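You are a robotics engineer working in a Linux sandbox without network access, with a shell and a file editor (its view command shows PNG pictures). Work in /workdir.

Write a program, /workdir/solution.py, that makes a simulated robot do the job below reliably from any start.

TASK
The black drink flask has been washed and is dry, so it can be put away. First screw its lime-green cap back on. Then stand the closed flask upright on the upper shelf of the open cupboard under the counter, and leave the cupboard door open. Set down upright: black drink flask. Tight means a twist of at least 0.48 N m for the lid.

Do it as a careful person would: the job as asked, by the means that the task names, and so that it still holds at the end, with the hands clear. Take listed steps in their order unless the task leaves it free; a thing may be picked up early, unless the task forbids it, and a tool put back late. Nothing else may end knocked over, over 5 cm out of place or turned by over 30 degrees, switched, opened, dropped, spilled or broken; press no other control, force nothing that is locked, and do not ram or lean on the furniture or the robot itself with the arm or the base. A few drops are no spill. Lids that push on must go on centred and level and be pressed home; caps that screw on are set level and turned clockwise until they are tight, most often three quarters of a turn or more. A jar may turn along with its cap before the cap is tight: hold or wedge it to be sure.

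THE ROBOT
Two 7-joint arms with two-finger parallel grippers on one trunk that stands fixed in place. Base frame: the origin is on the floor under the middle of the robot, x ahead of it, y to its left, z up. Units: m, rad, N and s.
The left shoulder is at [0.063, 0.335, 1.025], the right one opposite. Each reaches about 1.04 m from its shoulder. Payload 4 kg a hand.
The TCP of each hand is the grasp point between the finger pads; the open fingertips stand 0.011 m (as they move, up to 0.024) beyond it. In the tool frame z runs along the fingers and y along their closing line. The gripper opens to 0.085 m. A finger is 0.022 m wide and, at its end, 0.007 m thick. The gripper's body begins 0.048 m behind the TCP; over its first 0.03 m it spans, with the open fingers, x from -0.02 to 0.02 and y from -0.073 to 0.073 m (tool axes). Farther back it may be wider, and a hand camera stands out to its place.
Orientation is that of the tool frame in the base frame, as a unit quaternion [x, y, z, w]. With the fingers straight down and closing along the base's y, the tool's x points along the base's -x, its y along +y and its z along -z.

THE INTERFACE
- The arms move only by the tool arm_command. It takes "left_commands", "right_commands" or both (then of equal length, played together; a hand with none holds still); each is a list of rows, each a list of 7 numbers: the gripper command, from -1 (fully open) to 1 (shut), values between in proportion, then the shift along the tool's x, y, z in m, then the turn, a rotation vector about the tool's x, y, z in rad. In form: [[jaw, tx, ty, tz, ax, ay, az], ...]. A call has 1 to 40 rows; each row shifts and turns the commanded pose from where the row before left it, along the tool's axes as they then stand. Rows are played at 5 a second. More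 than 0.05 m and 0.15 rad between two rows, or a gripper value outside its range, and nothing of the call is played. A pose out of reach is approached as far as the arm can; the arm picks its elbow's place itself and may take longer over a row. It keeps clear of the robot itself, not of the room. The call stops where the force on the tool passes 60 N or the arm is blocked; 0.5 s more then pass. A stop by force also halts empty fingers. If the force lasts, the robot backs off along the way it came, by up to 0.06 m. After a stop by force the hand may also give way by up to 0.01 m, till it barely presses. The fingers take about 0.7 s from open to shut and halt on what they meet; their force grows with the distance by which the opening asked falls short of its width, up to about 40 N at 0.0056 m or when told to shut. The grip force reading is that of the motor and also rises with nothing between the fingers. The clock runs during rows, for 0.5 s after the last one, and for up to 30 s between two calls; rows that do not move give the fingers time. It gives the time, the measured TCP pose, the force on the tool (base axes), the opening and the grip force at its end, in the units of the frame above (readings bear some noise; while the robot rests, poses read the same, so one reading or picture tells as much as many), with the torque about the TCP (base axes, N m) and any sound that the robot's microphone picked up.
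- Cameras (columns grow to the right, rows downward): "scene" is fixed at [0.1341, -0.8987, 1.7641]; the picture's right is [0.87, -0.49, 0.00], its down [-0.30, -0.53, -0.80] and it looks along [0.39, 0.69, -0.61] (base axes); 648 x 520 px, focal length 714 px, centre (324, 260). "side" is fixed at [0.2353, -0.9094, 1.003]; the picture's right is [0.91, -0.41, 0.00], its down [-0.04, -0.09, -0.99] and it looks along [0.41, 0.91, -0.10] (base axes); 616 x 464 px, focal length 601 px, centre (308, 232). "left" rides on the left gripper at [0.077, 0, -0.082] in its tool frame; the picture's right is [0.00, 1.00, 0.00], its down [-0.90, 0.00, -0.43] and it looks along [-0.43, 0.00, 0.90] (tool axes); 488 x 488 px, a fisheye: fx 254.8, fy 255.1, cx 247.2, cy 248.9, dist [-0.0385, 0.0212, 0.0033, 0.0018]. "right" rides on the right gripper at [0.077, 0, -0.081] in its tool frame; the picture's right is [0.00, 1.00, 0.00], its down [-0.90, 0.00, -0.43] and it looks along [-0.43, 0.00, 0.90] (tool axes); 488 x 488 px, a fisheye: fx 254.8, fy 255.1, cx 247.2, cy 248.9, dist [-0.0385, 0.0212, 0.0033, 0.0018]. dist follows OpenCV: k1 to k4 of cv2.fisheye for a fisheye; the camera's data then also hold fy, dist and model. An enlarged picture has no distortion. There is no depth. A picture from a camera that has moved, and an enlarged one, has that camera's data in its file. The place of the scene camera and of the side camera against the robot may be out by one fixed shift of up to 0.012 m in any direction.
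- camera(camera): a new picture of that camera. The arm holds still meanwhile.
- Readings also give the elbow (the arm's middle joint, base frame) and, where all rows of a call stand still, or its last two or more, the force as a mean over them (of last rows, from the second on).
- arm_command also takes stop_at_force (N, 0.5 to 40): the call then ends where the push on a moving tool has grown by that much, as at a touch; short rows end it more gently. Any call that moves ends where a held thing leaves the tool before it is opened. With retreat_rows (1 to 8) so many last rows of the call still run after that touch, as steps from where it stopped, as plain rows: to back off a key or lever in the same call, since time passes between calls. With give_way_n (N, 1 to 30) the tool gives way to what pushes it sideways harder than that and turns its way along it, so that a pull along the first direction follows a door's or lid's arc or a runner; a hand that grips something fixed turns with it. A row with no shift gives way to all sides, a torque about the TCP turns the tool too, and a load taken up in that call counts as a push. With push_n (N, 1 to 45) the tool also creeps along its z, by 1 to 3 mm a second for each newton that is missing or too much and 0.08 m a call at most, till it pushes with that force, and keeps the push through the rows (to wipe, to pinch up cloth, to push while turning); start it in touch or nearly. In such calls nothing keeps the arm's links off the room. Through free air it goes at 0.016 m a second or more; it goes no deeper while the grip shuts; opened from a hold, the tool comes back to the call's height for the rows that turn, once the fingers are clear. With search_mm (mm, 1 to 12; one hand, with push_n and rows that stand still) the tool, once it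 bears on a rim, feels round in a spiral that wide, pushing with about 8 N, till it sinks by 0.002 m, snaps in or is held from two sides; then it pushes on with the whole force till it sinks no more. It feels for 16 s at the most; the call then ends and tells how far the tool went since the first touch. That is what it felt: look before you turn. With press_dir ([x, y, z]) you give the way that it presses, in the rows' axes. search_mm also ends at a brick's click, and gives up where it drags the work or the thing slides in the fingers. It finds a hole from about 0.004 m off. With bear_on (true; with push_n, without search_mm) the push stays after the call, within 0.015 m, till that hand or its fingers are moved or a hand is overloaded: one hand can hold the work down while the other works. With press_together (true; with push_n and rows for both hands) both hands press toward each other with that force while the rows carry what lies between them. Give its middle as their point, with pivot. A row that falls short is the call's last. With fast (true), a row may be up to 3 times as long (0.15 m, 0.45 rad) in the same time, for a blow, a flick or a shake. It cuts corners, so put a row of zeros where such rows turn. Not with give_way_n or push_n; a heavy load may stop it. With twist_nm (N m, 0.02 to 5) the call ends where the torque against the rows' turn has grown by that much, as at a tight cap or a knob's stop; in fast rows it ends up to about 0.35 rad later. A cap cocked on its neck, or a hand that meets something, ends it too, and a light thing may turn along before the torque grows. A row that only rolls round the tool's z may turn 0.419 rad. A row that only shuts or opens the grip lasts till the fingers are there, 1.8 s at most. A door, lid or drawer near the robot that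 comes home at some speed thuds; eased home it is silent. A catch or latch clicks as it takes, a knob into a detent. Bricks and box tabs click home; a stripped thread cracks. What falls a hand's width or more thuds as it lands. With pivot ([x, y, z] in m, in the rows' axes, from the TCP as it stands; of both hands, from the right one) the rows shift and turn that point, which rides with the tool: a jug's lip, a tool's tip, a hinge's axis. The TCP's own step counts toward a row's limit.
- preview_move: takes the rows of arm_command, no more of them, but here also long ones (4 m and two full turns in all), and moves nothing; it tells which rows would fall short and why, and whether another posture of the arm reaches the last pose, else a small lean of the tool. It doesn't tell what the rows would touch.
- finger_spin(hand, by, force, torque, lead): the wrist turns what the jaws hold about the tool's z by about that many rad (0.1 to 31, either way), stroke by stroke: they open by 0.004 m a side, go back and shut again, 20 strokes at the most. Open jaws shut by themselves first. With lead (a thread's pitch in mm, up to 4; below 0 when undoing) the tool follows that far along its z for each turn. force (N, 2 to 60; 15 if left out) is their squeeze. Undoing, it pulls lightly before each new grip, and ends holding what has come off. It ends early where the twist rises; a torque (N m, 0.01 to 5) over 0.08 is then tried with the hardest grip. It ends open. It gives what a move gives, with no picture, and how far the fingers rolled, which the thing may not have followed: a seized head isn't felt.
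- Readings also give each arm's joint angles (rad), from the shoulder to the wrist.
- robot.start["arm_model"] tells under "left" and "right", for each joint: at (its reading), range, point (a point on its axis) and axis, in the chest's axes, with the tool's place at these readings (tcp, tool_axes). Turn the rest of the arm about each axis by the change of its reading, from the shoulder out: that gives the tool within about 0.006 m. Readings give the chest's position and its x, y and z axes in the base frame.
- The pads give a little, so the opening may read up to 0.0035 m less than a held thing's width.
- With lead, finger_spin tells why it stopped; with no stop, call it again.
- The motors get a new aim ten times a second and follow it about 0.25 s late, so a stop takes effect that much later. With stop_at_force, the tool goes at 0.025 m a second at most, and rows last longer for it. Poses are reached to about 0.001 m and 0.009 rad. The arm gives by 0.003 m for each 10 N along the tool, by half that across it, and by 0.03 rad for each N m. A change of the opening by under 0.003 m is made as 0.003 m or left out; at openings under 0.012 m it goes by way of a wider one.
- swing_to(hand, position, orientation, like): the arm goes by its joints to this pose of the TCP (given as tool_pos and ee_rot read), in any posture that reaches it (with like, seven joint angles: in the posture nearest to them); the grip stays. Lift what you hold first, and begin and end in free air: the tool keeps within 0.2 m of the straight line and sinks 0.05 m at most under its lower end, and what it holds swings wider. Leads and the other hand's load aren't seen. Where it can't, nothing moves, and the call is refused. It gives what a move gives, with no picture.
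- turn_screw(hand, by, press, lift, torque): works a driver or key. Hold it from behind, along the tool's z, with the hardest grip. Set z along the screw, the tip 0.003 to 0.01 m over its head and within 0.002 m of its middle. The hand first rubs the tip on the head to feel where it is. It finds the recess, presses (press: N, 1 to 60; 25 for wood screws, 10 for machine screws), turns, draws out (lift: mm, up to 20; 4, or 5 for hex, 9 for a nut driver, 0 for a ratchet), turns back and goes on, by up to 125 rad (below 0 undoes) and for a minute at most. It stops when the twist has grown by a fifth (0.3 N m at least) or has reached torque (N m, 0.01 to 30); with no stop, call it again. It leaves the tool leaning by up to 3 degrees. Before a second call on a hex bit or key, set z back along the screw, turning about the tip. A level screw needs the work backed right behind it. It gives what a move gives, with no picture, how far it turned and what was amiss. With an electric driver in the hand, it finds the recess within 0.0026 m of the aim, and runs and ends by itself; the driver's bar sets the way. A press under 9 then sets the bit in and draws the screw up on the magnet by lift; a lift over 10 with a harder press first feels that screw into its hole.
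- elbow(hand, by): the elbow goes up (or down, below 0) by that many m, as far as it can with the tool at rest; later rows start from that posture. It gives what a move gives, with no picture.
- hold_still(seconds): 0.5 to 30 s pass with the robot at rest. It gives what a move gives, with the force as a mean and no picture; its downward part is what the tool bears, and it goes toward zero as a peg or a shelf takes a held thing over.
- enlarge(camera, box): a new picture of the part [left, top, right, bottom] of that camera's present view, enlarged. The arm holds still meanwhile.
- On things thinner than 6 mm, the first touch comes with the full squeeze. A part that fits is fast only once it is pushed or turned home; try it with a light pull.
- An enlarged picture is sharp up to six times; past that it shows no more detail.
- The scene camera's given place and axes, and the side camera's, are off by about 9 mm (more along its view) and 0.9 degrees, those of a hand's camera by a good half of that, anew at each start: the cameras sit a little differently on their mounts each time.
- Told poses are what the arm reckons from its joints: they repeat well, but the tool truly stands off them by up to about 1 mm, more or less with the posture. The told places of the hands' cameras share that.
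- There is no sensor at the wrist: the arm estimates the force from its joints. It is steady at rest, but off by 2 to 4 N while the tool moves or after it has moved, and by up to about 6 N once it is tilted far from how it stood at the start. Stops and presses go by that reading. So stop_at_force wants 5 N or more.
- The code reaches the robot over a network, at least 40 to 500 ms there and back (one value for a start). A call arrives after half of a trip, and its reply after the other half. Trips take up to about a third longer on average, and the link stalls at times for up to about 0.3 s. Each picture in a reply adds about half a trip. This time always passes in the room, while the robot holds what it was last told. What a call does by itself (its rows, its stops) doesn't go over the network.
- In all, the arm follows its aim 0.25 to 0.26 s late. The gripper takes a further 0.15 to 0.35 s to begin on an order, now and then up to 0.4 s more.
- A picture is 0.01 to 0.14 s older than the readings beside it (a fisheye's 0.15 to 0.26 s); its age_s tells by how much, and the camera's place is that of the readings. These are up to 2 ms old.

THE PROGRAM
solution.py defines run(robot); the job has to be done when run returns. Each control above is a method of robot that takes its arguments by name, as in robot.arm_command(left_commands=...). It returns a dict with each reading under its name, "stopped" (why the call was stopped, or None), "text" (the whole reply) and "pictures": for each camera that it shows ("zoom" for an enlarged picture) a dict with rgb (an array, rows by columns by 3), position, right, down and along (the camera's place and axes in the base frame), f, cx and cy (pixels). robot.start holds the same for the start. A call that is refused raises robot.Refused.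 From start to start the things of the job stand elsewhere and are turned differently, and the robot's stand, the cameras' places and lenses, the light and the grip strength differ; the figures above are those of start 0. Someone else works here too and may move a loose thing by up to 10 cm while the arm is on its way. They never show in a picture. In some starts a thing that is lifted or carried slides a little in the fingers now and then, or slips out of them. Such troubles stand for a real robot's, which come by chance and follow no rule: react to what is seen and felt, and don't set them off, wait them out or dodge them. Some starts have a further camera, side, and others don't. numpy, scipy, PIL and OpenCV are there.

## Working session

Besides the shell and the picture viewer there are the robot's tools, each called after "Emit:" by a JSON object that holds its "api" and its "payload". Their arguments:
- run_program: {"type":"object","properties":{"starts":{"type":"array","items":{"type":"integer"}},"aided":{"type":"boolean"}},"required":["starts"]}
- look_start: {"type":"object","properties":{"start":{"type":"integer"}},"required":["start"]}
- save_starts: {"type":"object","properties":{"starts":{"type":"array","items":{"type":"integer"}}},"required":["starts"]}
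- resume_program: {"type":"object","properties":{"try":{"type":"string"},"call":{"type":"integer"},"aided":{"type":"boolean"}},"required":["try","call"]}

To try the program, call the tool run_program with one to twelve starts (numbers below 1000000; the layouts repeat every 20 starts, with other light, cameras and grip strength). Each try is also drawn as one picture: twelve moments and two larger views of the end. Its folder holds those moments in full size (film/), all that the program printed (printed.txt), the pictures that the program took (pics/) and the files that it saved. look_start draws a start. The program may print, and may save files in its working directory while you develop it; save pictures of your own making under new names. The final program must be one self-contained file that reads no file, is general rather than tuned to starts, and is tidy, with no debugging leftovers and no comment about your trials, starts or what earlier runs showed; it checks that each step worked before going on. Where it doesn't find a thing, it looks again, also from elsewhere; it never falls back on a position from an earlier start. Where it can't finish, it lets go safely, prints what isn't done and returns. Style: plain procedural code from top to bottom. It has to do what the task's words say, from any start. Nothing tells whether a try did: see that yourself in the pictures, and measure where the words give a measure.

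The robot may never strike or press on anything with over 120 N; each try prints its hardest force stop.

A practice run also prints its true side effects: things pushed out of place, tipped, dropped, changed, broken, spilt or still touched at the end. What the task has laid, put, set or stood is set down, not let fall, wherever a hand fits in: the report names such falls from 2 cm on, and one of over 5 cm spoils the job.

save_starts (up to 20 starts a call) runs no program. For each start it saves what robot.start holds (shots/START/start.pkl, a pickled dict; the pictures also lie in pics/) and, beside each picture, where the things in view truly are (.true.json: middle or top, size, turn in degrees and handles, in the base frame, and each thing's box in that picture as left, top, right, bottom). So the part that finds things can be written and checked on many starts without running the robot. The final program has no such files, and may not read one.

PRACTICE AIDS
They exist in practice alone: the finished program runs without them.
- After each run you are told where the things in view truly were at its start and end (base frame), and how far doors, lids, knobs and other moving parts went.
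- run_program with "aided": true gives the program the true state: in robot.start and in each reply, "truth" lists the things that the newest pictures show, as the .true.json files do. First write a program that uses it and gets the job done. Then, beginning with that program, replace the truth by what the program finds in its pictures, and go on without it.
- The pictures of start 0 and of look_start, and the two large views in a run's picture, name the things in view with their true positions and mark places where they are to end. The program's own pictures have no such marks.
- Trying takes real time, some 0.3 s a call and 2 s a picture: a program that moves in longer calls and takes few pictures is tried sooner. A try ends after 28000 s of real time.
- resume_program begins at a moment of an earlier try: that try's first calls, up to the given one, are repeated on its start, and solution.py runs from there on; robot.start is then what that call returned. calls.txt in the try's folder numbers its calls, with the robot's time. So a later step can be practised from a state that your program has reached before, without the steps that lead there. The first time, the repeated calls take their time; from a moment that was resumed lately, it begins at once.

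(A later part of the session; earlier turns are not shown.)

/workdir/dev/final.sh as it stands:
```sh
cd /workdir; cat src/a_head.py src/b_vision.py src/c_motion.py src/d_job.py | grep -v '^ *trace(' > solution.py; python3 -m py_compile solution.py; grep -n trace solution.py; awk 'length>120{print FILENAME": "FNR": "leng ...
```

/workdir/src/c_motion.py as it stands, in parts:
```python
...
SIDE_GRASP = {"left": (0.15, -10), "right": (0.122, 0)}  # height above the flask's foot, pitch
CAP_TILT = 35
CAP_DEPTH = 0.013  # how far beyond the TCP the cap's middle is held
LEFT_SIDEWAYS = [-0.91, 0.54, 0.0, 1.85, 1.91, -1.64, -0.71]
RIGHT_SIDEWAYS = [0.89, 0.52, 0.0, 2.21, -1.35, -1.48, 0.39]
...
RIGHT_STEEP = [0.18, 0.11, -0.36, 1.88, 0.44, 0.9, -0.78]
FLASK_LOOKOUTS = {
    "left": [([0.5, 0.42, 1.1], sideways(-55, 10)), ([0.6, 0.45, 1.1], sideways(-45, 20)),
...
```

View /workdir/runs/027_start70/film.png

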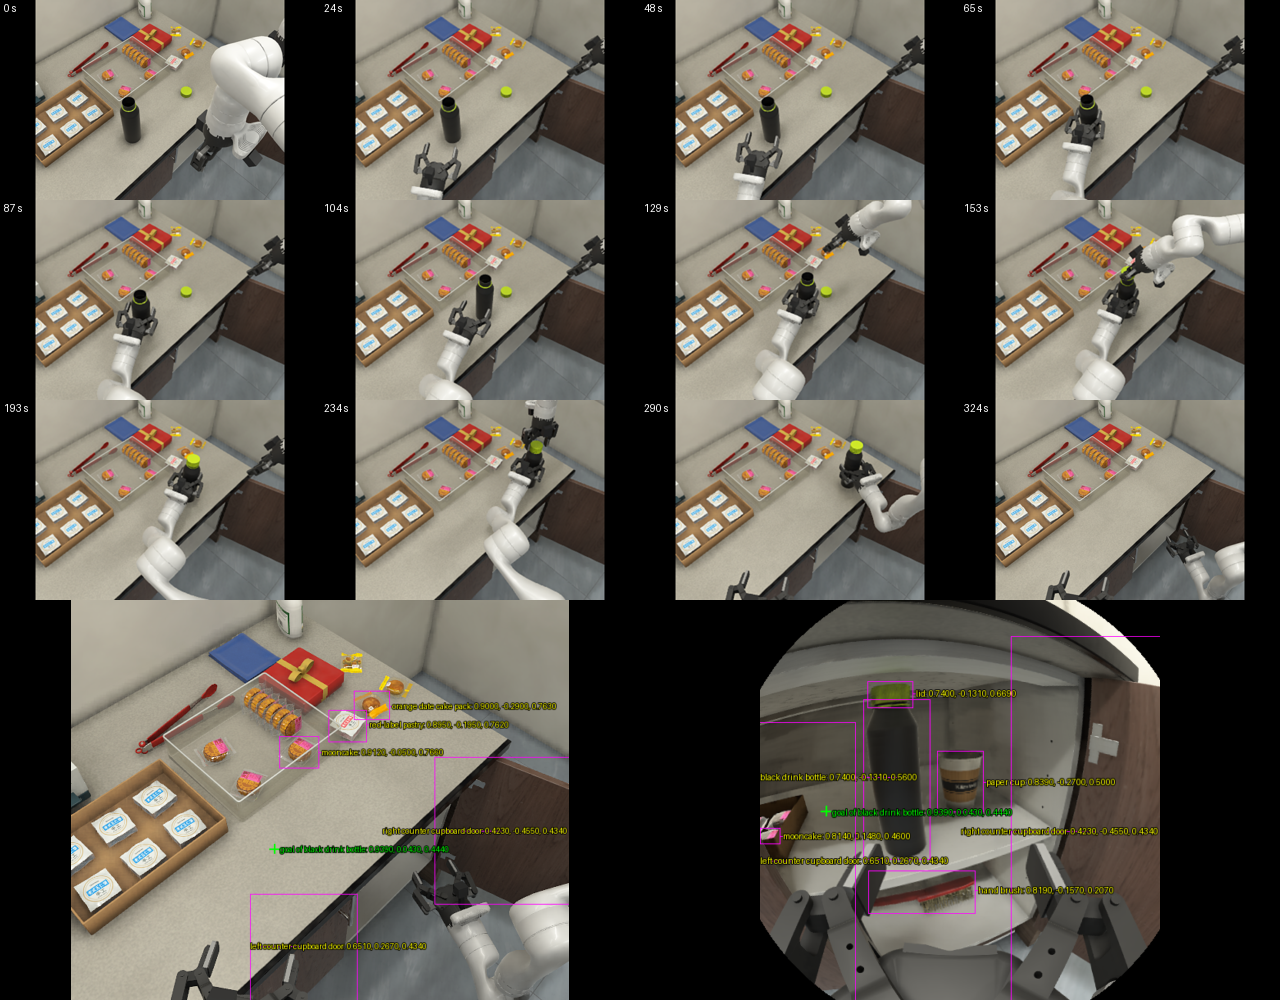

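```bash
cd /workdir && ls runs/027_start70 && head -c 2500 runs/027_start70/calls.txt && cat dev/ev.py | head -60
```

```text
calls.txt
film
film.png
pics
printed.txt
solution.py
1 2.2 s arm_command
2 12.7 s swing_to
3 13.8 s hold_still
4 13.8 s camera
5 15.5 s hold_still
6 15.6 s camera
7 17.3 s arm_command
8 18.3 s hold_still
9 18.4 s camera
10 19.6 s hold_still
11 19.6 s camera
12 21.7 s arm_command
13 23.7 s arm_command
14 24.7 s hold_still
15 24.8 s camera
16 26.7 s arm_command
17 27.7 s hold_still
18 27.8 s camera
19 29.3 s arm_command
20 30.4 s hold_still
21 30.4 s camera
22 31.9 s arm_command
23 32.9 s hold_still
24 33.0 s camera
25 35.5 s arm_command
26 36.5 s hold_still
27 36.6 s camera
28 37.8 s hold_still
29 37.8 s camera
30 39.1 s arm_command
31 40.2 s hold_still
32 40.3 s camera
33 41.7 s arm_command
34 42.7 s hold_still
35 42.8 s camera
36 44.3 s arm_command
37 46.3 s arm_command
38 48.2 s arm_command
39 49.3 s hold_still
40 49.3 s camera
41 50.6 s arm_command
42 51.7 s hold_still
43 51.7 s camera
44 53.8 s arm_command
45 54.9 s hold_still
46 55.0 s camera
47 56.5 s arm_command
48 57.5 s hold_still
49 57.6 s camera
50 59.1 s arm_command
51 60.1 s hold_still
52 60.2 s camera
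53 62.2 s arm_command
54 63.3 s hold_still
55 63.4 s camera
56 64.6 s arm_command
57 65.7 s hold_still
58 65.7 s camera
59 67.8 s arm_command
60 68.9 s hold_still
61 68.9 s camera
62 70.5 s arm_command
63 72.4 s arm_command
64 74.6 s arm_command
65 75.6 s hold_still
66 75.7 s camera
67 77.2 s arm_command
68 78.2 s hold_still
69 78.3 s camera
70 80.4 s arm_command
71 81.4 s hold_still
72 81.5 s camera
73 83.0 s arm_command
74 84.0 s hold_still
75 84.1 s camera
76 85.5 s arm_command
77 86.6 s hold_still
78 86.6 s camera
79 88.7 s arm_command
80 89.8 s hold_still
81 89.8 s camera
82 91.1 s arm_command
83 92.1 s hold_still
84 92.2 s camera
85 94.2 s arm_command
86 95.3 s hold_still
87 95.3 s camera
88 97.4 s arm_command
89 98.5 s hold_still
90 98.5 s camera
91 100.0 s arm_command
92 102.0 s arm_command
93 103.9 s arm_command
94 105.0 s hold_still
95 105.0 s camera
96 106.5 s arm_command
97 107.5 s hold_still
98 107.6 s camera
99 109.7 s arm_command
100 110.7 s hold_still
101 110.8 s camera
102 112.3 s arm_command
103 113.3 s hold_still
104 113.4 s camera
105 114.8 s arm_command
106 115.9 s hold_still
107 115.9 s camera
108 117.8 s arm_command
109 118.8 s hold_still
110 118.9 s camera
111 120.2 s arm_command
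112 121.2 s hold_still
113 121.3 s camera
114 122.5 s arm_command
115 123.6 s hold_still
116 123.6 s camera
117 125.5 s arm_command
118 126.5 s hold_still
119 126.6 s camera
120 129.0 s arm_command
121 131.1 s arm_command
122 132.2 s hold_still
123# notable events only
import sys,re,glob,numpy as np
for d in sorted(sum([glob.glob(f'/workdir/runs/{t}') or glob.glob(f'/workdir/runs/{t}*') for t in sys.argv[1:]],[])):
    o=[]; n=0; takes=0; pic=''
    for l in open(d+'/log.txt'):
        m=re.match(r'(\d+) ',l)
        if m: n=int(m.group(1))
        m=re.search(r'pic(\d+)',l)
        if m: pic=m.group(1)
        s=l.strip(); t=f'{n}/p{pic}:'
        if s.startswith('# slide'):
            if 'None' in s: o.append(t+'slide '+s.split()[2][0]+' None')
            else:
                v=np.array(eval(s[s.index('['):]))
                if np.linalg.norm(v)>2: o.append(t+'slide '+s.split()[2][0]+str(np.round(v).astype(int).tolist()).replace(' ',''))
        elif s.startswith('# above seat'):
            if float(s.split()[-1])>0.003: o.append(t+'above %.1f'%(float(s.split()[-1])*1000))
        elif s.startswith('# cap in hand'):
            v=re.findall(r'-?\d+\.\d*',s)
            if not v: o.append(t+'cap gone')
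            else:
                v=np.array(v[:6],float)
                if abs(v[0]-1.5)>2.5 or abs(v[2]-14)>2.5 or np.hypot(*v[3:5])>0.06: o.append(t+'cap '+str(v[[0,2,3,4]].tolist()).replace(' ',''))
        elif s.startswith('# {'): o.append('spin'+re.search(r'rolled\': (-?[\d.]+)',s).group(1)+('' if 'torque asked' in s else '('+s[s.index('}')+2:][:50]+')'))
        elif s.startswith('#') and ('None' in s or s.startswith('# !')): o.append(t+re.sub(r'array|\s+(?=[\d\-\]])','',s[2:])[:90])
        elif 'REFUSED' in s: o.append(t+s[:150])
        elif 'stopped in' in s and 'as much as was asked' not in s: o.append(t+re.search(r'stopped in row \d+ \((.*?);',s).group(1)[:70])
    print(d.split('/')[-1],'|',' | '.join(o),'||',open(d+'/printed.txt').read().strip()[-200:])
```

```bash
cd /workdir && python3 - <<'E'
p='src/c_motion.py'
s=open(p).read()
s=s.replace('''CAP_TILT = 35
''','''CAP_TILT = 35  # degrees off the vertical at which the right hand takes the cap
''')
s=s.replace('''LEFT_SIDEWAYS = [''','''
# Arm postures (joint angles) that leave the wrist room for each way of holding the hand.
LEFT_SIDEWAYS = [''',1)
s=s.replace('''FLASK_LOOKOUTS = {''','''
# Poses from which the hands' cameras look over the counter, in the order in which they are tried.
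FLASK_LOOKOUTS = {''',1)
open(p,'w').write(s)
E
sh dev/final.sh && diff solution.py runs/027_start70/solution.py; cat > dev/slips.py <<'E'
# count grips and lost time from the pictures' camera places of final-build runs
import sys,glob,json,numpy as np
for d in sorted(sum([glob.glob(f'/workdir/runs/{t}*') for t in sys.argv[1:]],[])):
    calls=[l.split()[-1] for l in open(d+'/calls.txt')]
    print(d.split('/')[-1],len(calls),'calls','swings',calls.count('swing_to'),'spins',calls.count('finger_spin'),'|',open(d+'/printed.txt').read().strip()[-120:])
E
python3 dev/slips.py 027; ls runs/027_start70/pics | head -8; cat runs/027_start70/pics/$(ls runs/027_start70/pics | grep json | sed -n 8p)
```

```text
930 solution.py
343c343
< CAP_TILT = 35  # degrees off the vertical at which the right hand takes the cap
---
> CAP_TILT = 35
345,346d344
< 
< # Arm postures (joint angles) that leave the wrist room for each way of holding the hand.
351,352d348
< 
< # Poses from which the hands' cameras look over the counter, in the order in which they are tried.
027_start60 196 calls swings 3 spins 2 | Done: the cap is tight and the flask stands on the upper shelf.
027_start61 225 calls swings 3 spins 2 | Done: the cap is tight and the flask stands on the upper shelf.
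027_start62 156 calls swings 3 spins 2 | Done: the cap is tight and the flask stands on the upper shelf.
027_start63 159 calls swings 3 spins 2 | Done: the cap is tight and the flask stands on the upper shelf.
027_start64 226 calls swings 3 spins 2 | Done: the cap is tight and the flask stands on the upper shelf.
027_start65 159 calls swings 3 spins 2 | Done: the cap is tight and the flask stands on the upper shelf.
027_start66 199 calls swings 3 spins 2 | Done: the cap is tight and the flask stands on the upper shelf.
027_start67 175 calls swings 5 spins 2 | Done: the cap is tight and the flask stands on the upper shelf.
027_start68 157 calls swings 3 spins 2 | Done: the cap is tight and the flask stands on the upper shelf.
027_start69 156 calls swings 3 spins 2 | Done: the cap is tight and the flask stands on the upper shelf.
027_start70 254 calls swings 3 spins 2 | Done: the cap is tight and the flask stands on the upper shelf.
027_start71 153 calls swings 3 spins 2 | Done: the cap is tight and the flask stands on the upper shelf.
000_left.json
000_left.png
000_right.json
000_right.png
000_scene.json
000_scene.png
000_side.json
000_side.png
{"position": [0.461, 0.4754, 1.1901], "right": [-0.8174, -0.5762, 0.0001], "down": [-0.3352, 0.4755, -0.8133], "along": [0.4686, -0.6648, -0.5818], "f": 254.8, "cx": 247.2, "cy": 248.9, "fy": 255.1, "dist": [-0.0385, 0.0212, 0.0033, 0.0018], "model": "fisheye", "age_s": 0.206}
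```

View /workdir/runs/027_start61/film.png

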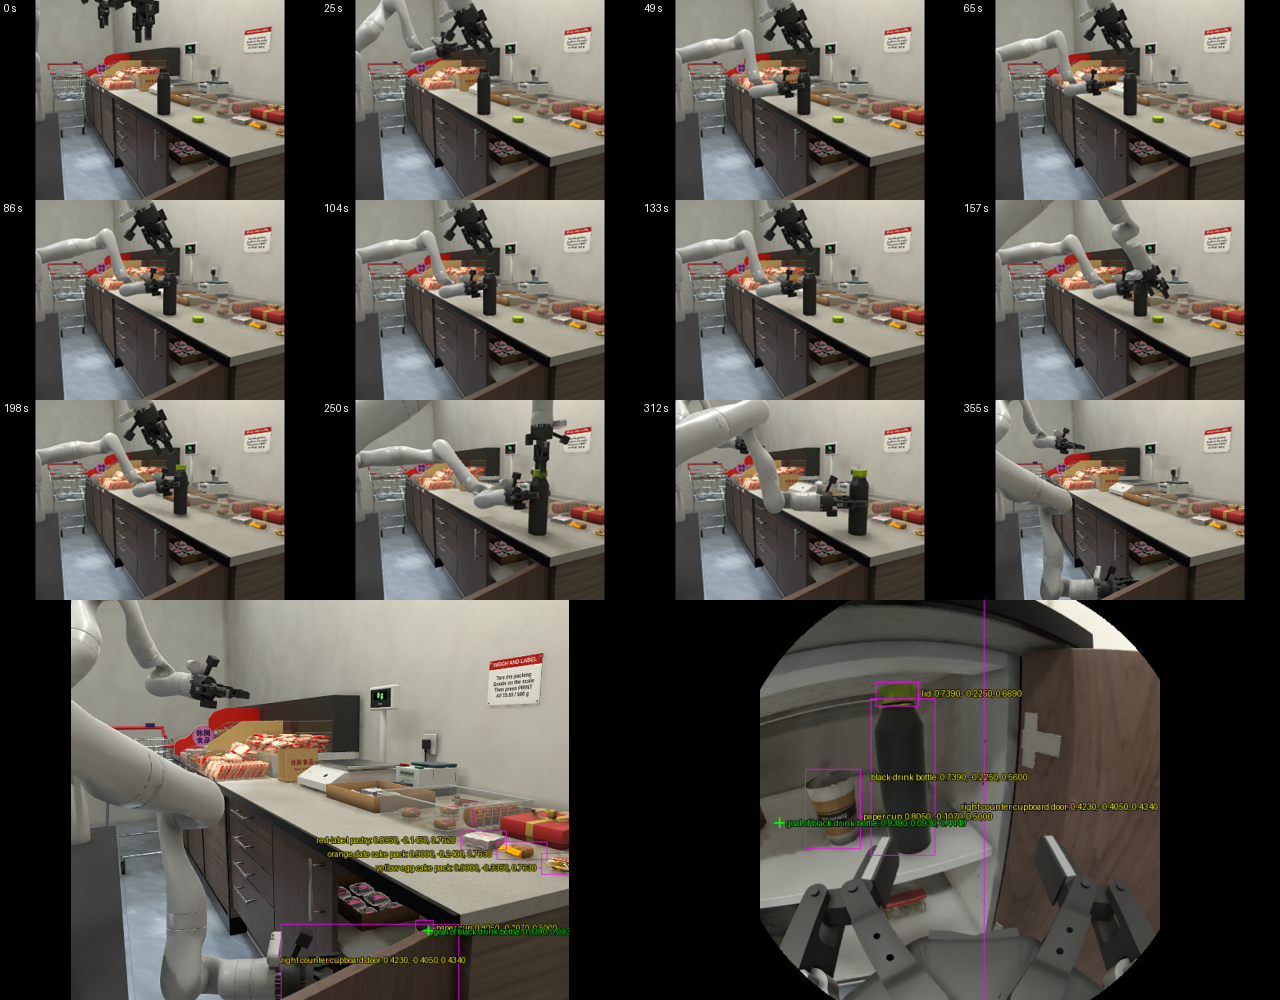

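View /workdir/runs/027_start67/film.png

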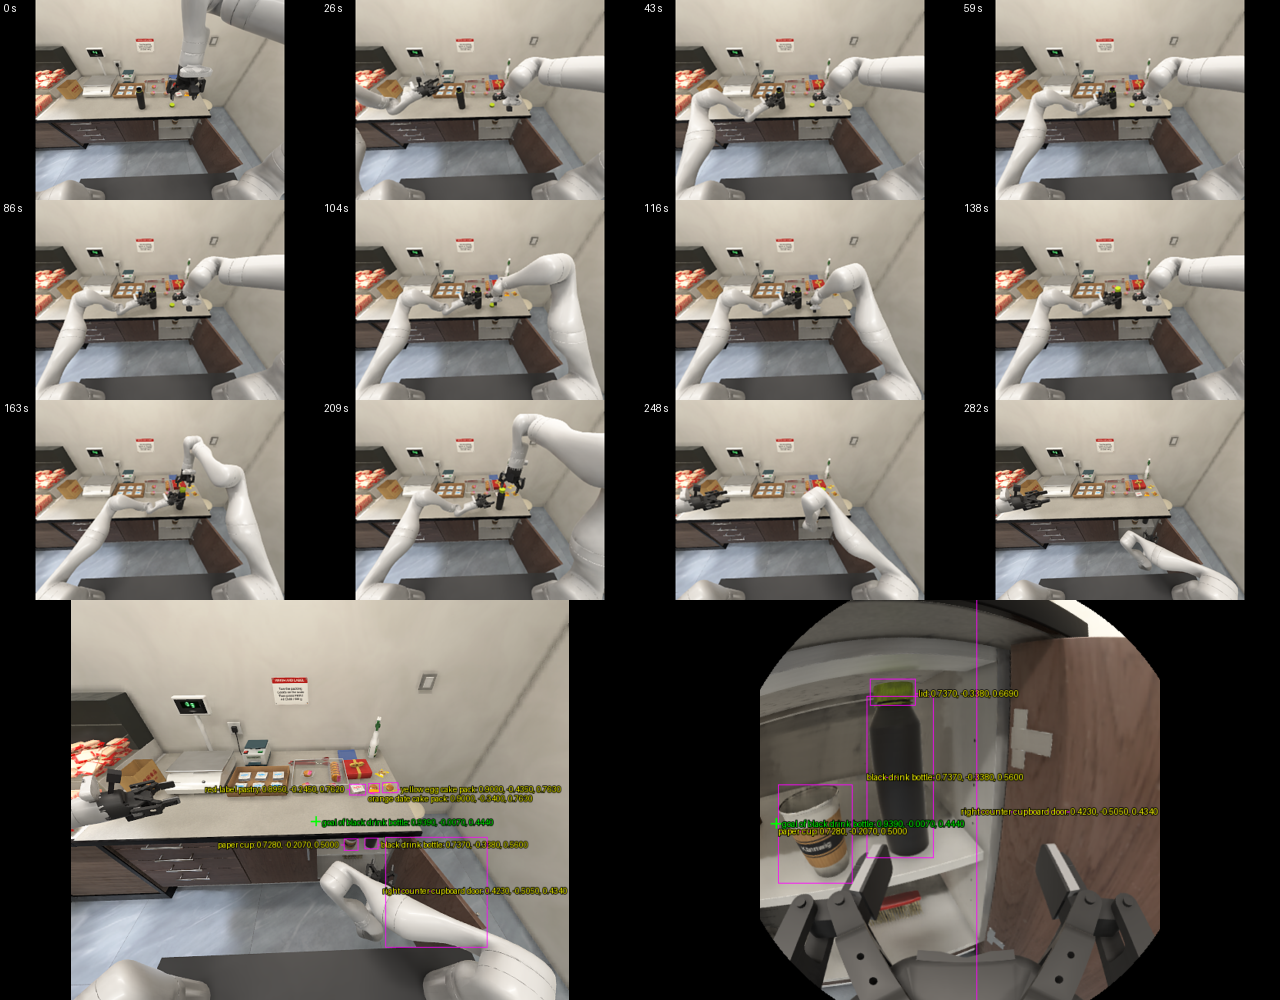

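Emit:
{"api": "run_program", "payload": {"starts": [72,73,74,75,76,77,78,79,80,81,82,83]}}

```text
start 72: the program ran to its end; ended at 245 s after 159 calls; force stops 0; side effects: none; picture: runs/028_start72/film.png
truly, at the start (base frame, m): black drink bottle middle [0.675, 0.285, 0.866], turned 173.0 degrees
truly, at the end (base frame, m): black drink bottle middle [0.743, -0.114, 0.56], turned 167.0 degrees; top counter cupboard shelf top [0.939, 0.093, 0.444], turned -90.0 degrees; lid middle [0.743, -0.114, 0.669], turned 9.0 degrees; paper cup middle [0.839, -0.253, 0.5], turned -90.0 degrees; right counter cupboard door middle [0.423, -0.405, 0.434], turned to 105.0 degrees (shut 0.0, open 108.0); red-label pastry middle [0.895, -0.145, 0.762], turned -78.0 degrees; mooncake middle [0.814, 0.198, 0.46], turned -90.0 degrees; orange date cake pack middle [0.9, -0.24, 0.763], turned -10.0 degrees; mooncake middle [0.912, 0.0, 0.766], turned -82.0 degrees; hand brush middle [0.819, -0.107, 0.207], turned -90.0 degrees
truly, parts that move: right counter cupboard door turns from 0 (shut) to 108 (open) degrees: 105 at the start, 105 to 105 on the way, 105 at the end
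Done: the cap is tight and the flask stands on the upper shelf.

start 73: the program ran to its end; ended at 256 s after 160 calls; force stops 0; side effects: none; picture: runs/028_start73/film.png
truly, at the start (base frame, m): black drink bottle middle [0.794, 0.216, 0.866], turned 95.0 degrees; top counter cupboard shelf top [0.989, 0.043, 0.444], turned -90.0 degrees
truly, at the end (base frame, m): black drink bottle middle [0.791, -0.287, 0.56], turned 78.0 degrees; top counter cupboard shelf top [0.989, 0.043, 0.444], turned -90.0 degrees; lid middle [0.791, -0.287, 0.669], turned -1.0 degrees; right counter cupboard door middle [0.473, -0.455, 0.434], turned to 105.0 degrees (shut 0.0, open 108.0); paper cup middle [0.796, -0.157, 0.5], turned -90.0 degrees; orange date cake pack middle [0.95, -0.29, 0.763], turned -10.0 degrees; red-label pastry middle [0.945, -0.195, 0.762], turned -78.0 degrees; yellow egg cake pack middle [0.95, -0.385, 0.763], turned -160.0 degrees
truly, parts that move: shop scale tare button slides from 0 (shut) to 2 (open) mm: -0 at the start, -0 to -0 on the way, -0 at the end; right counter cupboard door turns from 0 (shut) to 108 (open) degrees: 105 at the start, 105 to 105 on the way, 105 at the end
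Done: the cap is tight and the flask stands on the upper shelf.

start 74: the program ran to its end; ended at 321 s after 216 calls; force stops 0; side effects: none; picture: runs/028_start74/film.png
truly, at the start (base frame, m): black drink bottle middle [0.855, 0.278, 0.866], turned -87.0 degrees; top counter cupboard shelf top [0.989, 0.143, 0.444], turned -90.0 degrees
truly, at the end (base frame, m): black drink bottle middle [0.794, -0.046, 0.56], turned -112.0 degrees; top counter cupboard shelf top [0.989, 0.143, 0.444], turned -90.0 degrees; lid middle [0.794, -0.046, 0.669], turned -11.0 degrees; paper cup middle [0.889, -0.177, 0.5], turned -90.0 degrees; right counter cupboard door middle [0.473, -0.355, 0.434], turned to 105.0 degrees (shut 0.0, open 108.0); red-label pastry middle [0.945, -0.095, 0.762], turned -78.0 degrees; mooncake middle [0.864, 0.248, 0.46], turned -90.0 degrees; mooncake middle [0.962, 0.05, 0.766], turned -82.0 degrees; orange date cake pack middle [0.95, -0.19, 0.763], turned -10.0 degrees; hand brush middle [0.869, -0.058, 0.207], turned -90.0 degrees; left counter cupboard door middle [0.701, 0.367, 0.434], turned to 0.0 degrees (shut 0.0, open 108.0)
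truly, parts that move: green print button slides from 0 (shut) to 3 (open) mm: -0 at the start, -0 to -0 on the way, -0 at the end; right counter cupboard door turns from 0 (shut) to 108 (open) degrees: 105 at the start, 105 to 105 on the way, 105 at the end; left counter cupboard door turns from 0 (shut) to 108 (open) degrees: 0 at the start, 0 to 0 on the way, 0 at the end
Done: the cap is tight and the flask stands on the upper shelf.

start 75: the program ran to its end; ended at 256 s after 174 calls; force stops 0; side effects: none; picture: runs/028_start75/film.png
truly, at the start (base frame, m): black drink bottle middle [0.816, 0.174, 0.866], turned 157.0 degrees
truly, at the end (base frame, m): black drink bottle middle [0.79, -0.284, 0.56], turned 144.0 degrees; top counter cupboard shelf top [0.989, 0.043, 0.444], turned -90.0 degrees; lid middle [0.79, -0.284, 0.669], turned -5.0 degrees; right counter cupboard door middle [0.473, -0.455, 0.434], turned to 105.0 degrees (shut 0.0, open 108.0); paper cup middle [0.824, -0.157, 0.5], turned -90.0 degrees; orange date cake pack middle [0.95, -0.29, 0.763], turned -10.0 degrees; red-label pastry middle [0.945, -0.195, 0.762], turned -78.0 degrees; yellow egg cake pack middle [0.95, -0.385, 0.763], turned -160.0 degrees
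truly, parts that move: right counter cupboard door turns from 0 (shut) to 108 (open) degrees: 105 at the start, 105 to 105 on the way, 105 at the end
Done: the cap is tight and the flask stands on the upper shelf.

start 76: the program ran to its end; ended at 313 s after 233 calls; force stops 0; side effects: none; picture: runs/028_start76/film.png
truly, at the start (base frame, m): black drink bottle middle [0.743, 0.213, 0.866], turned -108.0 degrees; lid middle [0.73, -0.15, 0.761], turned -90.0 degrees
truly, at the end (base frame, m): black drink bottle middle [0.741, -0.272, 0.56], turned -119.0 degrees; top counter cupboard shelf top [0.939, -0.007, 0.444], turned -90.0 degrees; lid middle [0.741, -0.272, 0.669], turned 4.0 degrees; right counter cupboard door middle [0.423, -0.505, 0.434], turned to 105.0 degrees (shut 0.0, open 108.0); paper cup middle [0.839, -0.152, 0.5], turned -90.0 degrees; red-label pastry middle [0.895, -0.245, 0.762], turned -78.0 degrees; orange date cake pack middle [0.9, -0.34, 0.763], turned -10.0 degrees; yellow egg cake pack middle [0.9, -0.435, 0.763], turned -160.0 degrees; hand brush middle [0.819, -0.207, 0.207], turned -90.0 degrees
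truly, parts that move: shop scale tare button slides from 0 (shut) to 2 (open) mm: -0 at the start, -0 to -0 on the way, -0 at the end; green print button slides from 0 (shut) to 3 (open) mm: -0 at the start, -0 to -0 on the way, -0 at the end; right counter cupboard door turns from 0 (shut) to 108 (open) degrees: 105 at the start, 105 to 105 on the way, 105 at the end
Done: the cap is tight and the flask stands on the upper shelf.

start 77: the program ran to its end; ended at 328 s after 197 calls; force stops 0; side effects: none; picture: runs/028_start77/film.png
truly, at the start (base frame, m): black drink bottle middle [0.702, 0.2, 0.866], turned -87.0 degrees
truly, at the end (base frame, m): black drink bottle middle [0.739, -0.111, 0.56], turned -107.0 degrees; top counter cupboard shelf top [0.939, 0.093, 0.444], turned -90.0 degrees; lid middle [0.739, -0.111, 0.669], turned 1.0 degrees; right counter cupboard door middle [0.423, -0.405, 0.434], turned to 105.0 degrees (shut 0.0, open 108.0); red-label pastry middle [0.895, -0.145, 0.762], turned -78.0 degrees; paper cup middle [0.949, -0.107, 0.5], turned -90.0 degrees; mooncake middle [0.814, 0.198, 0.46], turned -90.0 degrees; orange date cake pack middle [0.9, -0.24, 0.763], turned -10.0 degrees; mooncake middle [0.912, 0.0, 0.766], turned -82.0 degrees; hand brush middle [0.819, -0.107, 0.207], turned -90.0 degrees
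truly, parts that move: right counter cupboard door turns from 0 (shut) to 108 (open) degrees: 105 at the start, 105 to 105 on the way, 105 at the end
Done: the cap is tight and the flask stands on the upper shelf.

start 78: the program ran to its end; ended at 253 s after 159 calls; force stops 0; side effects: none; picture: runs/028_start78/film.png
truly, at the start (base frame, m): black drink bottle middle [0.772, 0.231, 0.866], turned 113.0 degrees
truly, at the end (base frame, m): black drink bottle middle [0.741, -0.163, 0.56], turned 103.0 degrees; top counter cupboard shelf top [0.939, 0.043, 0.444], turned -90.0 degrees; lid middle [0.741, -0.163, 0.669], turned 5.0 degrees; paper cup middle [0.839, -0.072, 0.5], turned -90.0 degrees; right counter cupboard door middle [0.423, -0.455, 0.434], turned to 105.0 degrees (shut 0.0, open 108.0); red-label pastry middle [0.895, -0.195, 0.762], turned -78.0 degrees; mooncake middle [0.814, 0.148, 0.46], turned -90.0 degrees; orange date cake pack middle [0.9, -0.29, 0.763], turned -10.0 degrees; mooncake middle [0.912, -0.05, 0.766], turned -82.0 degrees; hand brush middle [0.819, -0.157, 0.207], turned -90.0 degrees
truly, parts that move: shop scale tare button slides from 0 (shut) to 2 (open) mm: -0 at the start, -0 to -0 on the way, -0 at the end; green print button slides from 0 (shut) to 3 (open) mm: -0 at the start, -0 to -0 on the way, -0 at the end; right counter cupboard door turns from 0 (shut) to 108 (open) degrees: 105 at the start, 105 to 105 on the way, 105 at the end
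Done: the cap is tight and the flask stands on the upper shelf.

start 79: the program ran to its end; ended at 508 s after 369 calls; force stops 0; side effects: none; picture: runs/028_start79/film.png
truly, at the start (base frame, m): black drink bottle middle [0.739, 0.338, 0.866], turned -69.0 degrees
truly, at the end (base frame, m): black drink bottle middle [0.74, -0.237, 0.56], turned -86.0 degrees; top counter cupboard shelf top [0.939, 0.093, 0.444], turned -90.0 degrees; lid middle [0.74, -0.237, 0.669], turned -98.0 degrees; right counter cupboard door middle [0.423, -0.405, 0.434], turned to 105.0 degrees (shut 0.0, open 108.0); paper cup middle [0.735, -0.107, 0.5], turned -90.0 degrees; orange date cake pack middle [0.9, -0.24, 0.763], turned -10.0 degrees; red-label pastry middle [0.895, -0.145, 0.762], turned -78.0 degrees; yellow egg cake pack middle [0.9, -0.335, 0.763], turned -160.0 degrees
truly, parts that move: shop scale tare button slides from 0 (shut) to 2 (open) mm: -0 at the start, -0 to -0 on the way, -0 at the end; green print button slides from 0 (shut) to 3 (open) mm: -0 at the start, -0 to -0 on the way, -0 at the end; right counter cupboard door turns from 0 (shut) to 108 (open) degrees: 105 at the start, 105 to 105 on the way, 105 at the end
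Done: the cap is tight and the flask stands on the upper shelf.

start 80: the program ran to its end; ended at 257 s after 149 calls; force stops 0; side effects: none; picture: runs/028_start80/film.png
truly, at the start (base frame, m): black drink bottle middle [0.783, 0.076, 0.866], turned 146.0 degrees
truly, at the end (base frame, m): black drink bottle middle [0.74, -0.115, 0.56], turned 136.0 degrees; lid middle [0.74, -0.115, 0.669], turned 5.0 degrees; right counter cupboard door middle [0.423, -0.405, 0.434], turned to 105.0 degrees (shut 0.0, open 108.0); paper cup middle [0.839, 0.029, 0.5], turned -90.0 degrees; red-label pastry middle [0.895, -0.145, 0.762], turned -78.0 degrees; orange date cake pack middle [0.9, -0.24, 0.763], turned -10.0 degrees; mooncake middle [0.814, 0.198, 0.46], turned -90.0 degrees; mooncake middle [0.912, 0.0, 0.766], turned -82.0 degrees; hand brush middle [0.819, -0.107, 0.207], turned -90.0 degrees
truly, parts that move: right counter cupboard door turns from 0 (shut) to 108 (open) degrees: 105 at the start, 105 to 105 on the way, 105 at the end
Done: the cap is tight and the flask stands on the upper shelf.

start 81: the program ran to its end; ended at 256 s after 156 calls; force stops 0; side effects: none; picture: runs/028_start81/film.png
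truly, at the start (base frame, m): black drink bottle middle [0.659, 0.153, 0.866], turned 132.0 degrees
truly, at the end (base frame, m): black drink bottle middle [0.74, -0.23, 0.56], turned 118.0 degrees; top counter cupboard shelf top [0.939, 0.093, 0.444], turned -90.0 degrees; lid middle [0.74, -0.23, 0.669], turned 0.0 degrees; right counter cupboard door middle [0.423, -0.405, 0.434], turned to 105.0 degrees (shut 0.0, open 108.0); paper cup middle [0.805, -0.107, 0.5], turned -90.0 degrees; orange date cake pack middle [0.9, -0.24, 0.763], turned -10.0 degrees; red-label pastry middle [0.895, -0.145, 0.762], turned -78.0 degrees; yellow egg cake pack middle [0.9, -0.335, 0.763], turned -160.0 degrees
truly, parts that move: right counter cupboard door turns from 0 (shut) to 108 (open) degrees: 105 at the start, 105 to 105 on the way, 105 at the end
Done: the cap is tight and the flask stands on the upper shelf.

start 82: the program ran to its end; ended at 292 s after 154 calls; force stops 0; side effects: none; picture: runs/028_start82/film.png
truly, at the start (base frame, m): black drink bottle middle [0.7, 0.157, 0.866], turned -142.0 degrees; top counter cupboard shelf top [0.939, 0.143, 0.444], turned -90.0 degrees
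truly, at the end (base frame, m): black drink bottle middle [0.743, 0.024, 0.56], turned -137.0 degrees; top counter cupboard shelf top [0.939, 0.143, 0.444], turned -90.0 degrees; lid middle [0.743, 0.024, 0.669], turned 19.0 degrees; paper cup middle [0.839, -0.113, 0.5], turned -90.0 degrees; mooncake middle [0.814, 0.248, 0.46], turned -90.0 degrees; mooncake middle [0.912, 0.05, 0.766], turned -82.0 degrees; red-label pastry middle [0.895, -0.095, 0.762], turned -78.0 degrees; mooncake middle [0.904, 0.248, 0.46], turned -90.0 degrees; left counter cupboard door middle [0.651, 0.367, 0.434], turned to 0.0 degrees (shut 0.0, open 108.0); mooncake middle [0.814, 0.343, 0.46], turned -90.0 degrees; mooncake middle [0.92, 0.2, 0.766], turned -65.0 degrees; orange date cake pack middle [0.9, -0.19, 0.763], turned -10.0 degrees; hand brush middle [0.819, -0.057, 0.207], turned -90.0 degrees; reserve mooncake tray middle [0.859, 0.343, 0.469], turned -90.0 degrees; mooncake middle [0.975, 0.02, 0.784], turned -90.0 degrees; clear display tub middle [0.993, 0.118, 0.787], turned -90.0 degrees
truly, parts that move: right counter cupboard door turns from 0 (shut) to 108 (open) degrees: 105 at the start, 105 to 105 on the way, 105 at the end; left counter cupboard door turns from 0 (shut) to 108 (open) degrees: 0 at the start, 0 to 0 on the way, 0 at the end
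Not done: the flask is closed but not put away (the flask did not touch down on the shelf).

start 83: the program ran to its end; ended at 264 s after 159 calls; force stops 0; side effects: none; picture: runs/028_start83/film.png
truly, at the start (base frame, m): black drink bottle middle [0.622, 0.244, 0.866], turned 104.0 degrees
truly, at the end (base frame, m): black drink bottle middle [0.74, -0.231, 0.56], turned 91.0 degrees; top counter cupboard shelf top [0.939, 0.093, 0.444], turned -90.0 degrees; lid middle [0.74, -0.231, 0.669], turned 2.0 degrees; right counter cupboard door middle [0.423, -0.405, 0.434], turned to 105.0 degrees (shut 0.0, open 108.0); paper cup middle [0.801, -0.107, 0.5], turned -90.0 degrees; orange date cake pack middle [0.9, -0.24, 0.763], turned -10.0 degrees; red-label pastry middle [0.895, -0.145, 0.762], turned -78.0 degrees; yellow egg cake pack middle [0.9, -0.335, 0.763], turned -160.0 degrees
truly, parts that move: right counter cupboard door turns from 0 (shut) to 108 (open) degrees: 105 at the start, 105 to 105 on the way, 105 at the end
Done: the cap is tight and the flask stands on the upper shelf.
```

View /workdir/runs/028_start82/film.png

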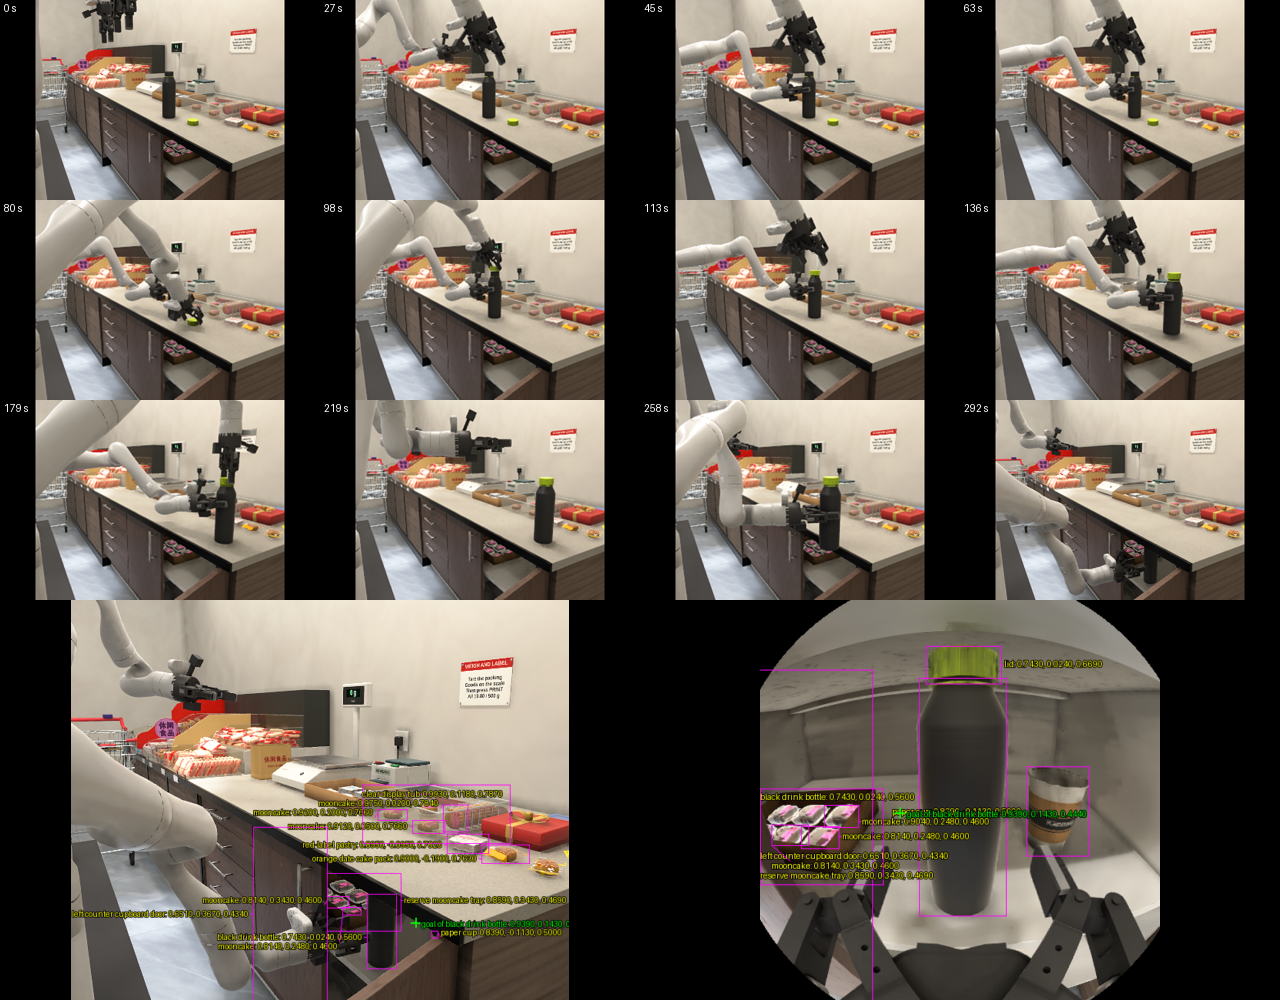

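View /workdir/runs/028_start79/film.png

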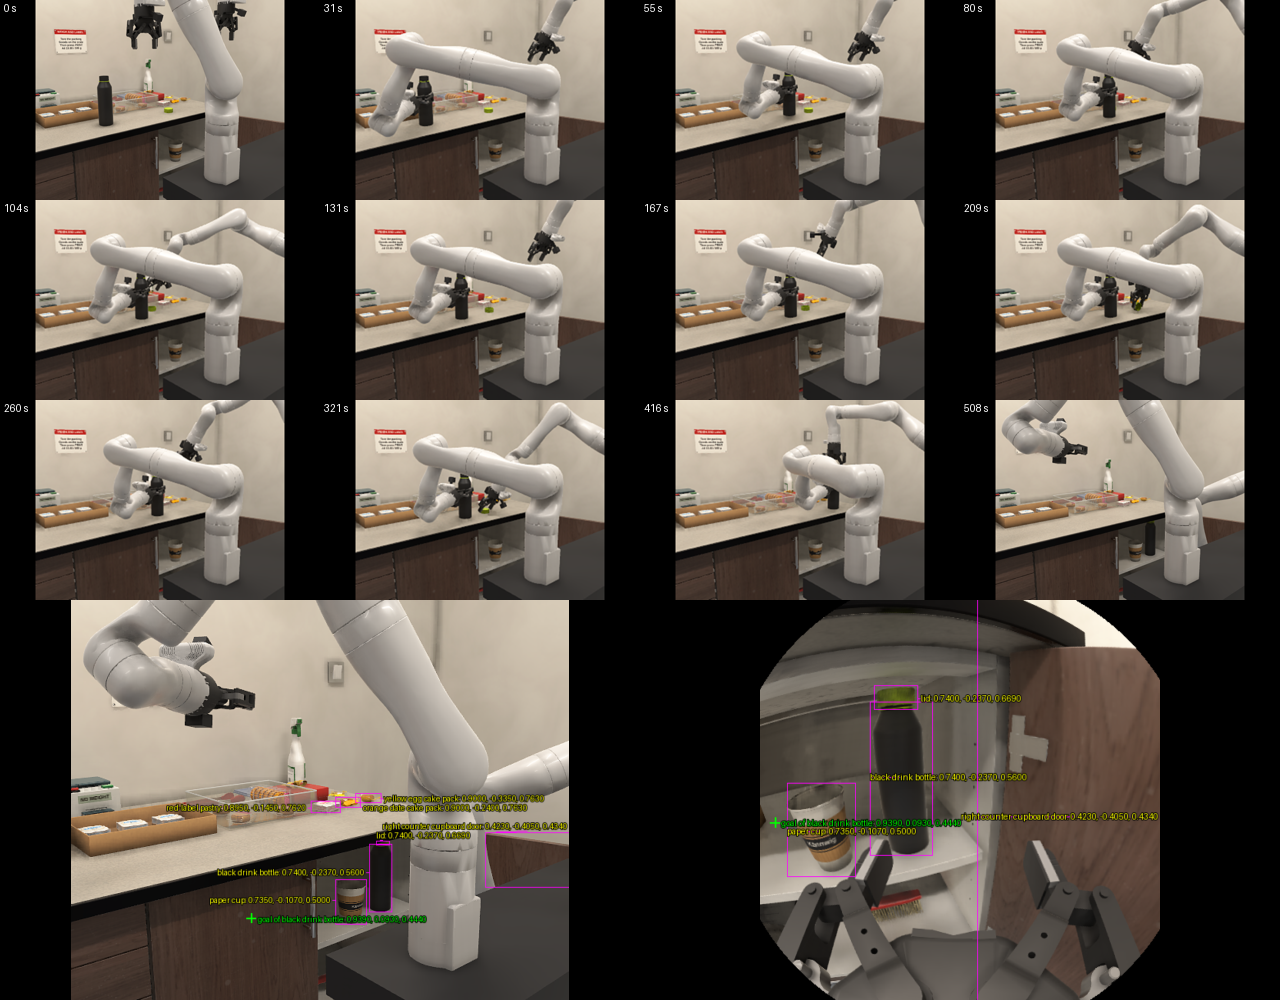

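```bash
cd /workdir && tail -32 runs/028_start82/calls.txt; ls runs/028_start82/pics | tail -12; cat dev/mk.sh dev/mkres.py dev/pics.py; ls dev; cat dev/hook.py 2>/dev/null | head -70
```

```text
123 238.3 s camera
124 240.3 s arm_command
125 241.7 s hold_still
126 242.1 s camera
127 244.2 s arm_command
128 245.6 s hold_still
129 246.0 s camera
130 248.4 s arm_command
131 249.8 s hold_still
132 250.3 s camera
133 252.3 s arm_command
134 253.7 s hold_still
135 254.2 s camera
136 257.1 s arm_command
137 258.5 s hold_still
138 258.9 s camera
139 263.2 s arm_command
140 264.6 s hold_still
141 265.0 s camera
142 268.2 s arm_command
143 269.6 s hold_still
144 270.0 s camera
145 274.3 s arm_command
146 275.7 s hold_still
147 276.1 s camera
148 280.5 s arm_command
149 281.9 s hold_still
150 282.3 s camera
151 284.8 s arm_command
152 286.3 s arm_command
153 289.7 s arm_command
154 291.8 s arm_command
163_right.json
163_right.png
167_right.json
167_right.png
170_right.json
170_right.png
173_right.json
173_right.png
177_right.json
177_right.png
180_right.json
180_right.png
cd /workdir; cat src/a_head.py src/b_vision.py src/c_motion.py ${1:-src/d_job.py} dev/hook.py > solution.py; python3 -m py_compile solution.py
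# usage: mkres.py TAG 'python body'  -> solution.py whose run() starts from a resumed state
import sys,re,glob,textwrap,py_compile
sys.path.insert(0,'/workdir/dev')
from pics import loadP
tag,body=sys.argv[1],sys.argv[2]
P=loadP(tag); m={}
for p in P:
    if 'mount' in p: m[p['hand']]=p['mount'].tolist()
corner=re.search(r'# corner (\[.*\])',open(glob.glob(f'/workdir/runs/{tag}')[0]+'/log.txt').read()).group(1)
s=''.join(open('/workdir/src/'+f).read() for f in ('a_head.py','b_vision.py','c_motion.py','d_job.py'))
s+=f'''

def run(robot):
    now.update(robot.start)
    mount.update({{k: np.array(v) for k, v in {m!r}.items()}})
    corner = np.array({corner})
    foot = None
    for hand in SHOULDER:
        jaws[hand] = SHUT if now[hand + "_width"] < 0.07 else OPEN
    for hand in SHOULDER:
        if holds(hand, FLASK_R):
            view = look(robot, hand)
            ring = find_ring(view, view["tcp"] + (RING_UP - SIDE_GRASP[hand][0]) * UP)
            held[hand] = (ring - view["tcp"]) @ view["rot"]
            foot = ring - RING_UP * UP
    try:
{textwrap.indent(textwrap.dedent(body).strip(),' '*8)}
    except (Failed, robot.Refused) as why:
        print("Not done", why)
        let_go(robot, corner)
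'''
open('/workdir/solution.py','w').write(s+open('/workdir/dev/hook.py').read()); py_compile.compile('/workdir/solution.py',doraise=True)
import sys,glob,pickle,cv2,numpy as np
def loadP(tag):
    d=sorted(glob.glob(f'/workdir/runs/{tag}') or glob.glob(f'/workdir/runs/{tag}*'))[-1]; P=pickle.load(open(d+'/P.pkl','rb'))
    for p in P: p['rgb']=cv2.imdecode(p['png'],1)
    return P
if __name__=='__main__':
    ims=[]
    for a in sys.argv[1:]:
        tag,idx=a.split(':'); P=loadP(tag)
        for i in (range(len(P)) if idx=='all' else map(int,idx.split(','))):
            im=cv2.resize(P[i]['rgb'],(488,488))[:400].copy(); cv2.putText(im,f'{tag}:{i%len(P)}',(3,16),0,0.55,(255,255,0),1); ims.append(im)
    k=min(4,len(ims)) if len(ims)!=6 else 3
    while len(ims)%k: ims.append(ims[0]*0)
    cv2.imwrite('/workdir/view/a.png',np.vstack([np.hstack(ims[i:i+k]) for i in range(0,len(ims),k)])[...,::-1])
ba.pkl
ba.py
base.py
cam.py
env.py
ev.py
f1.py
fcal.py
final.sh
hook.py
k2.py
k3.py
kin.py
lg.py
lime.py
mk.sh
mkres.py
mont.py
o1.py
o2.py
pics.py
r_askew.txt
r_back.txt
r_cap.txt
r_lying.txt
slips.py
src_015
t1.py
t2.py
t3.py
t4.py
t5.py
t6.py
t7.py
tr.py
tr.sh
v1.py
v2.py
x1.py
x2.py
x3.py
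x4.py


# ---- development only
import pickle as _pk
_run = run
class _Spy:
    def __init__(s, r): s.r = r; s.start = r.start; s.Refused = r.Refused; s.n = 0; s.P = []; s.log = open('log.txt', 'w')
    def __getattr__(s, name):
        def call(**k):
            s.n += 1
            try: o = getattr(s.r, name)(**k)
            except s.Refused as e:
                s.log.write(f'{s.n} {name} REFUSED {e}\n'); raise
            if name in ('camera', 'enlarge'):
                h = k['camera']; p = dict(list(o['pictures'].values())[0]); p['hand'] = h; p['n'] = s.n; p['now'] = {a: b for a, b in now.items() if a not in ('pictures', 'arm_model')}
                if h in mount: p['tcp'], p['rot'] = pose(h); p['mount'] = mount[h].copy()
                p['truth'] = o.get('truth'); s.P.append(p); s.log.write(f'{s.n} {name} {h} pic{len(s.P)-1}\n')
            elif name == 'preview_move': s.log.write(f'{s.n} preview {o["text"]}\n')
            else:
                h = k.get('hand') or ('left' if 'left_commands' in k else 'right' if 'right_commands' in k else s.__dict__.get('h', 'right')); s.h = h
                extra = [l for l in o['text'].split('\n') if not l.startswith(('t:', 'left_', 'right_', 'chest', 'left joints', 'right joints'))]
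                s.log.write(f"{s.n} {name[:5]} {h[0]} t={o['t']} p={o[h+'_tool_pos']} w={o[h+'_width']} g={o[h+'_gripper_force']} F={o[h+'_wrist_force']} T={o[h+'_wrist_torque']} q={np.round(o[h+'_joint angles'],2).tolist()} { {a:b for a,b in k.items() if not a.endswith('commands') and a not in ('hand','position','orientation','like','seconds')} or ''} {extra or ''}\n")
            s.log.flush()
            return o
        return call
def run(robot):
    s = _Spy(robot)
    def trace(*a):
        s.log.write('   # ' + ' '.join(str(np.round(x, 4).tolist()) if isinstance(x, (np.ndarray, float, np.floating)) else str(x) for x in a) + '\n')
    globals()['trace'] = trace
    try: _run(s)
    finally:
        for p in s.P: p['png'] = cv2.imencode('.png', p.pop('rgb'))[1]
        _pk.dump(s.P, open('P.pkl', 'wb'))
```

```bash
cd /workdir && cat > dev/mont2.py <<'E'
import sys,glob,cv2,numpy as np,json
d,hand,a,b=sys.argv[1],sys.argv[2],int(sys.argv[3]),int(sys.argv[4])
fs=[f for f in sorted(glob.glob(f'/workdir/runs/{d}/pics/*_{hand}.png'))][a:b]
ims=[]
for f in fs:
    im=cv2.resize(cv2.imread(f)[30:430,44:444],(200,200),interpolation=cv2.INTER_AREA); cv2.putText(im,f.split('/')[-1][:3],(3,16),0,0.55,(0,255,255),1); ims.append(im)
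k=8
while len(ims)%k: ims.append(ims[0]*0)
cv2.imwrite('/workdir/view/a.png',np.vstack([np.hstack(ims[i:i+k]) for i in range(0,len(ims),k)]))
print(len(fs))
E
python3 dev/mont2.py 028_start79 right 3 51
cp solution.py dev/final_028.py
cat > solution.py <<'E'
import numpy as np
def run(robot):
    print(robot.start['right_tool_pos'], robot.start['right_wrist_force'])
    from scipy.spatial.transform import Rotation
    R=Rotation.from_quat(robot.start['right_ee_rot']).as_matrix()
    for i in range(12):
        o=robot.arm_command(right_commands=[[1,*(R.T@[0,0,-0.0015]).tolist(),0,0,0]]+[[1,0,0,0,0,0,0]]*2)
        print(o['right_tool_pos'],o['right_wrist_force'],o['right_width'],o['right_gripper_force'])
E
```

```text
42
```

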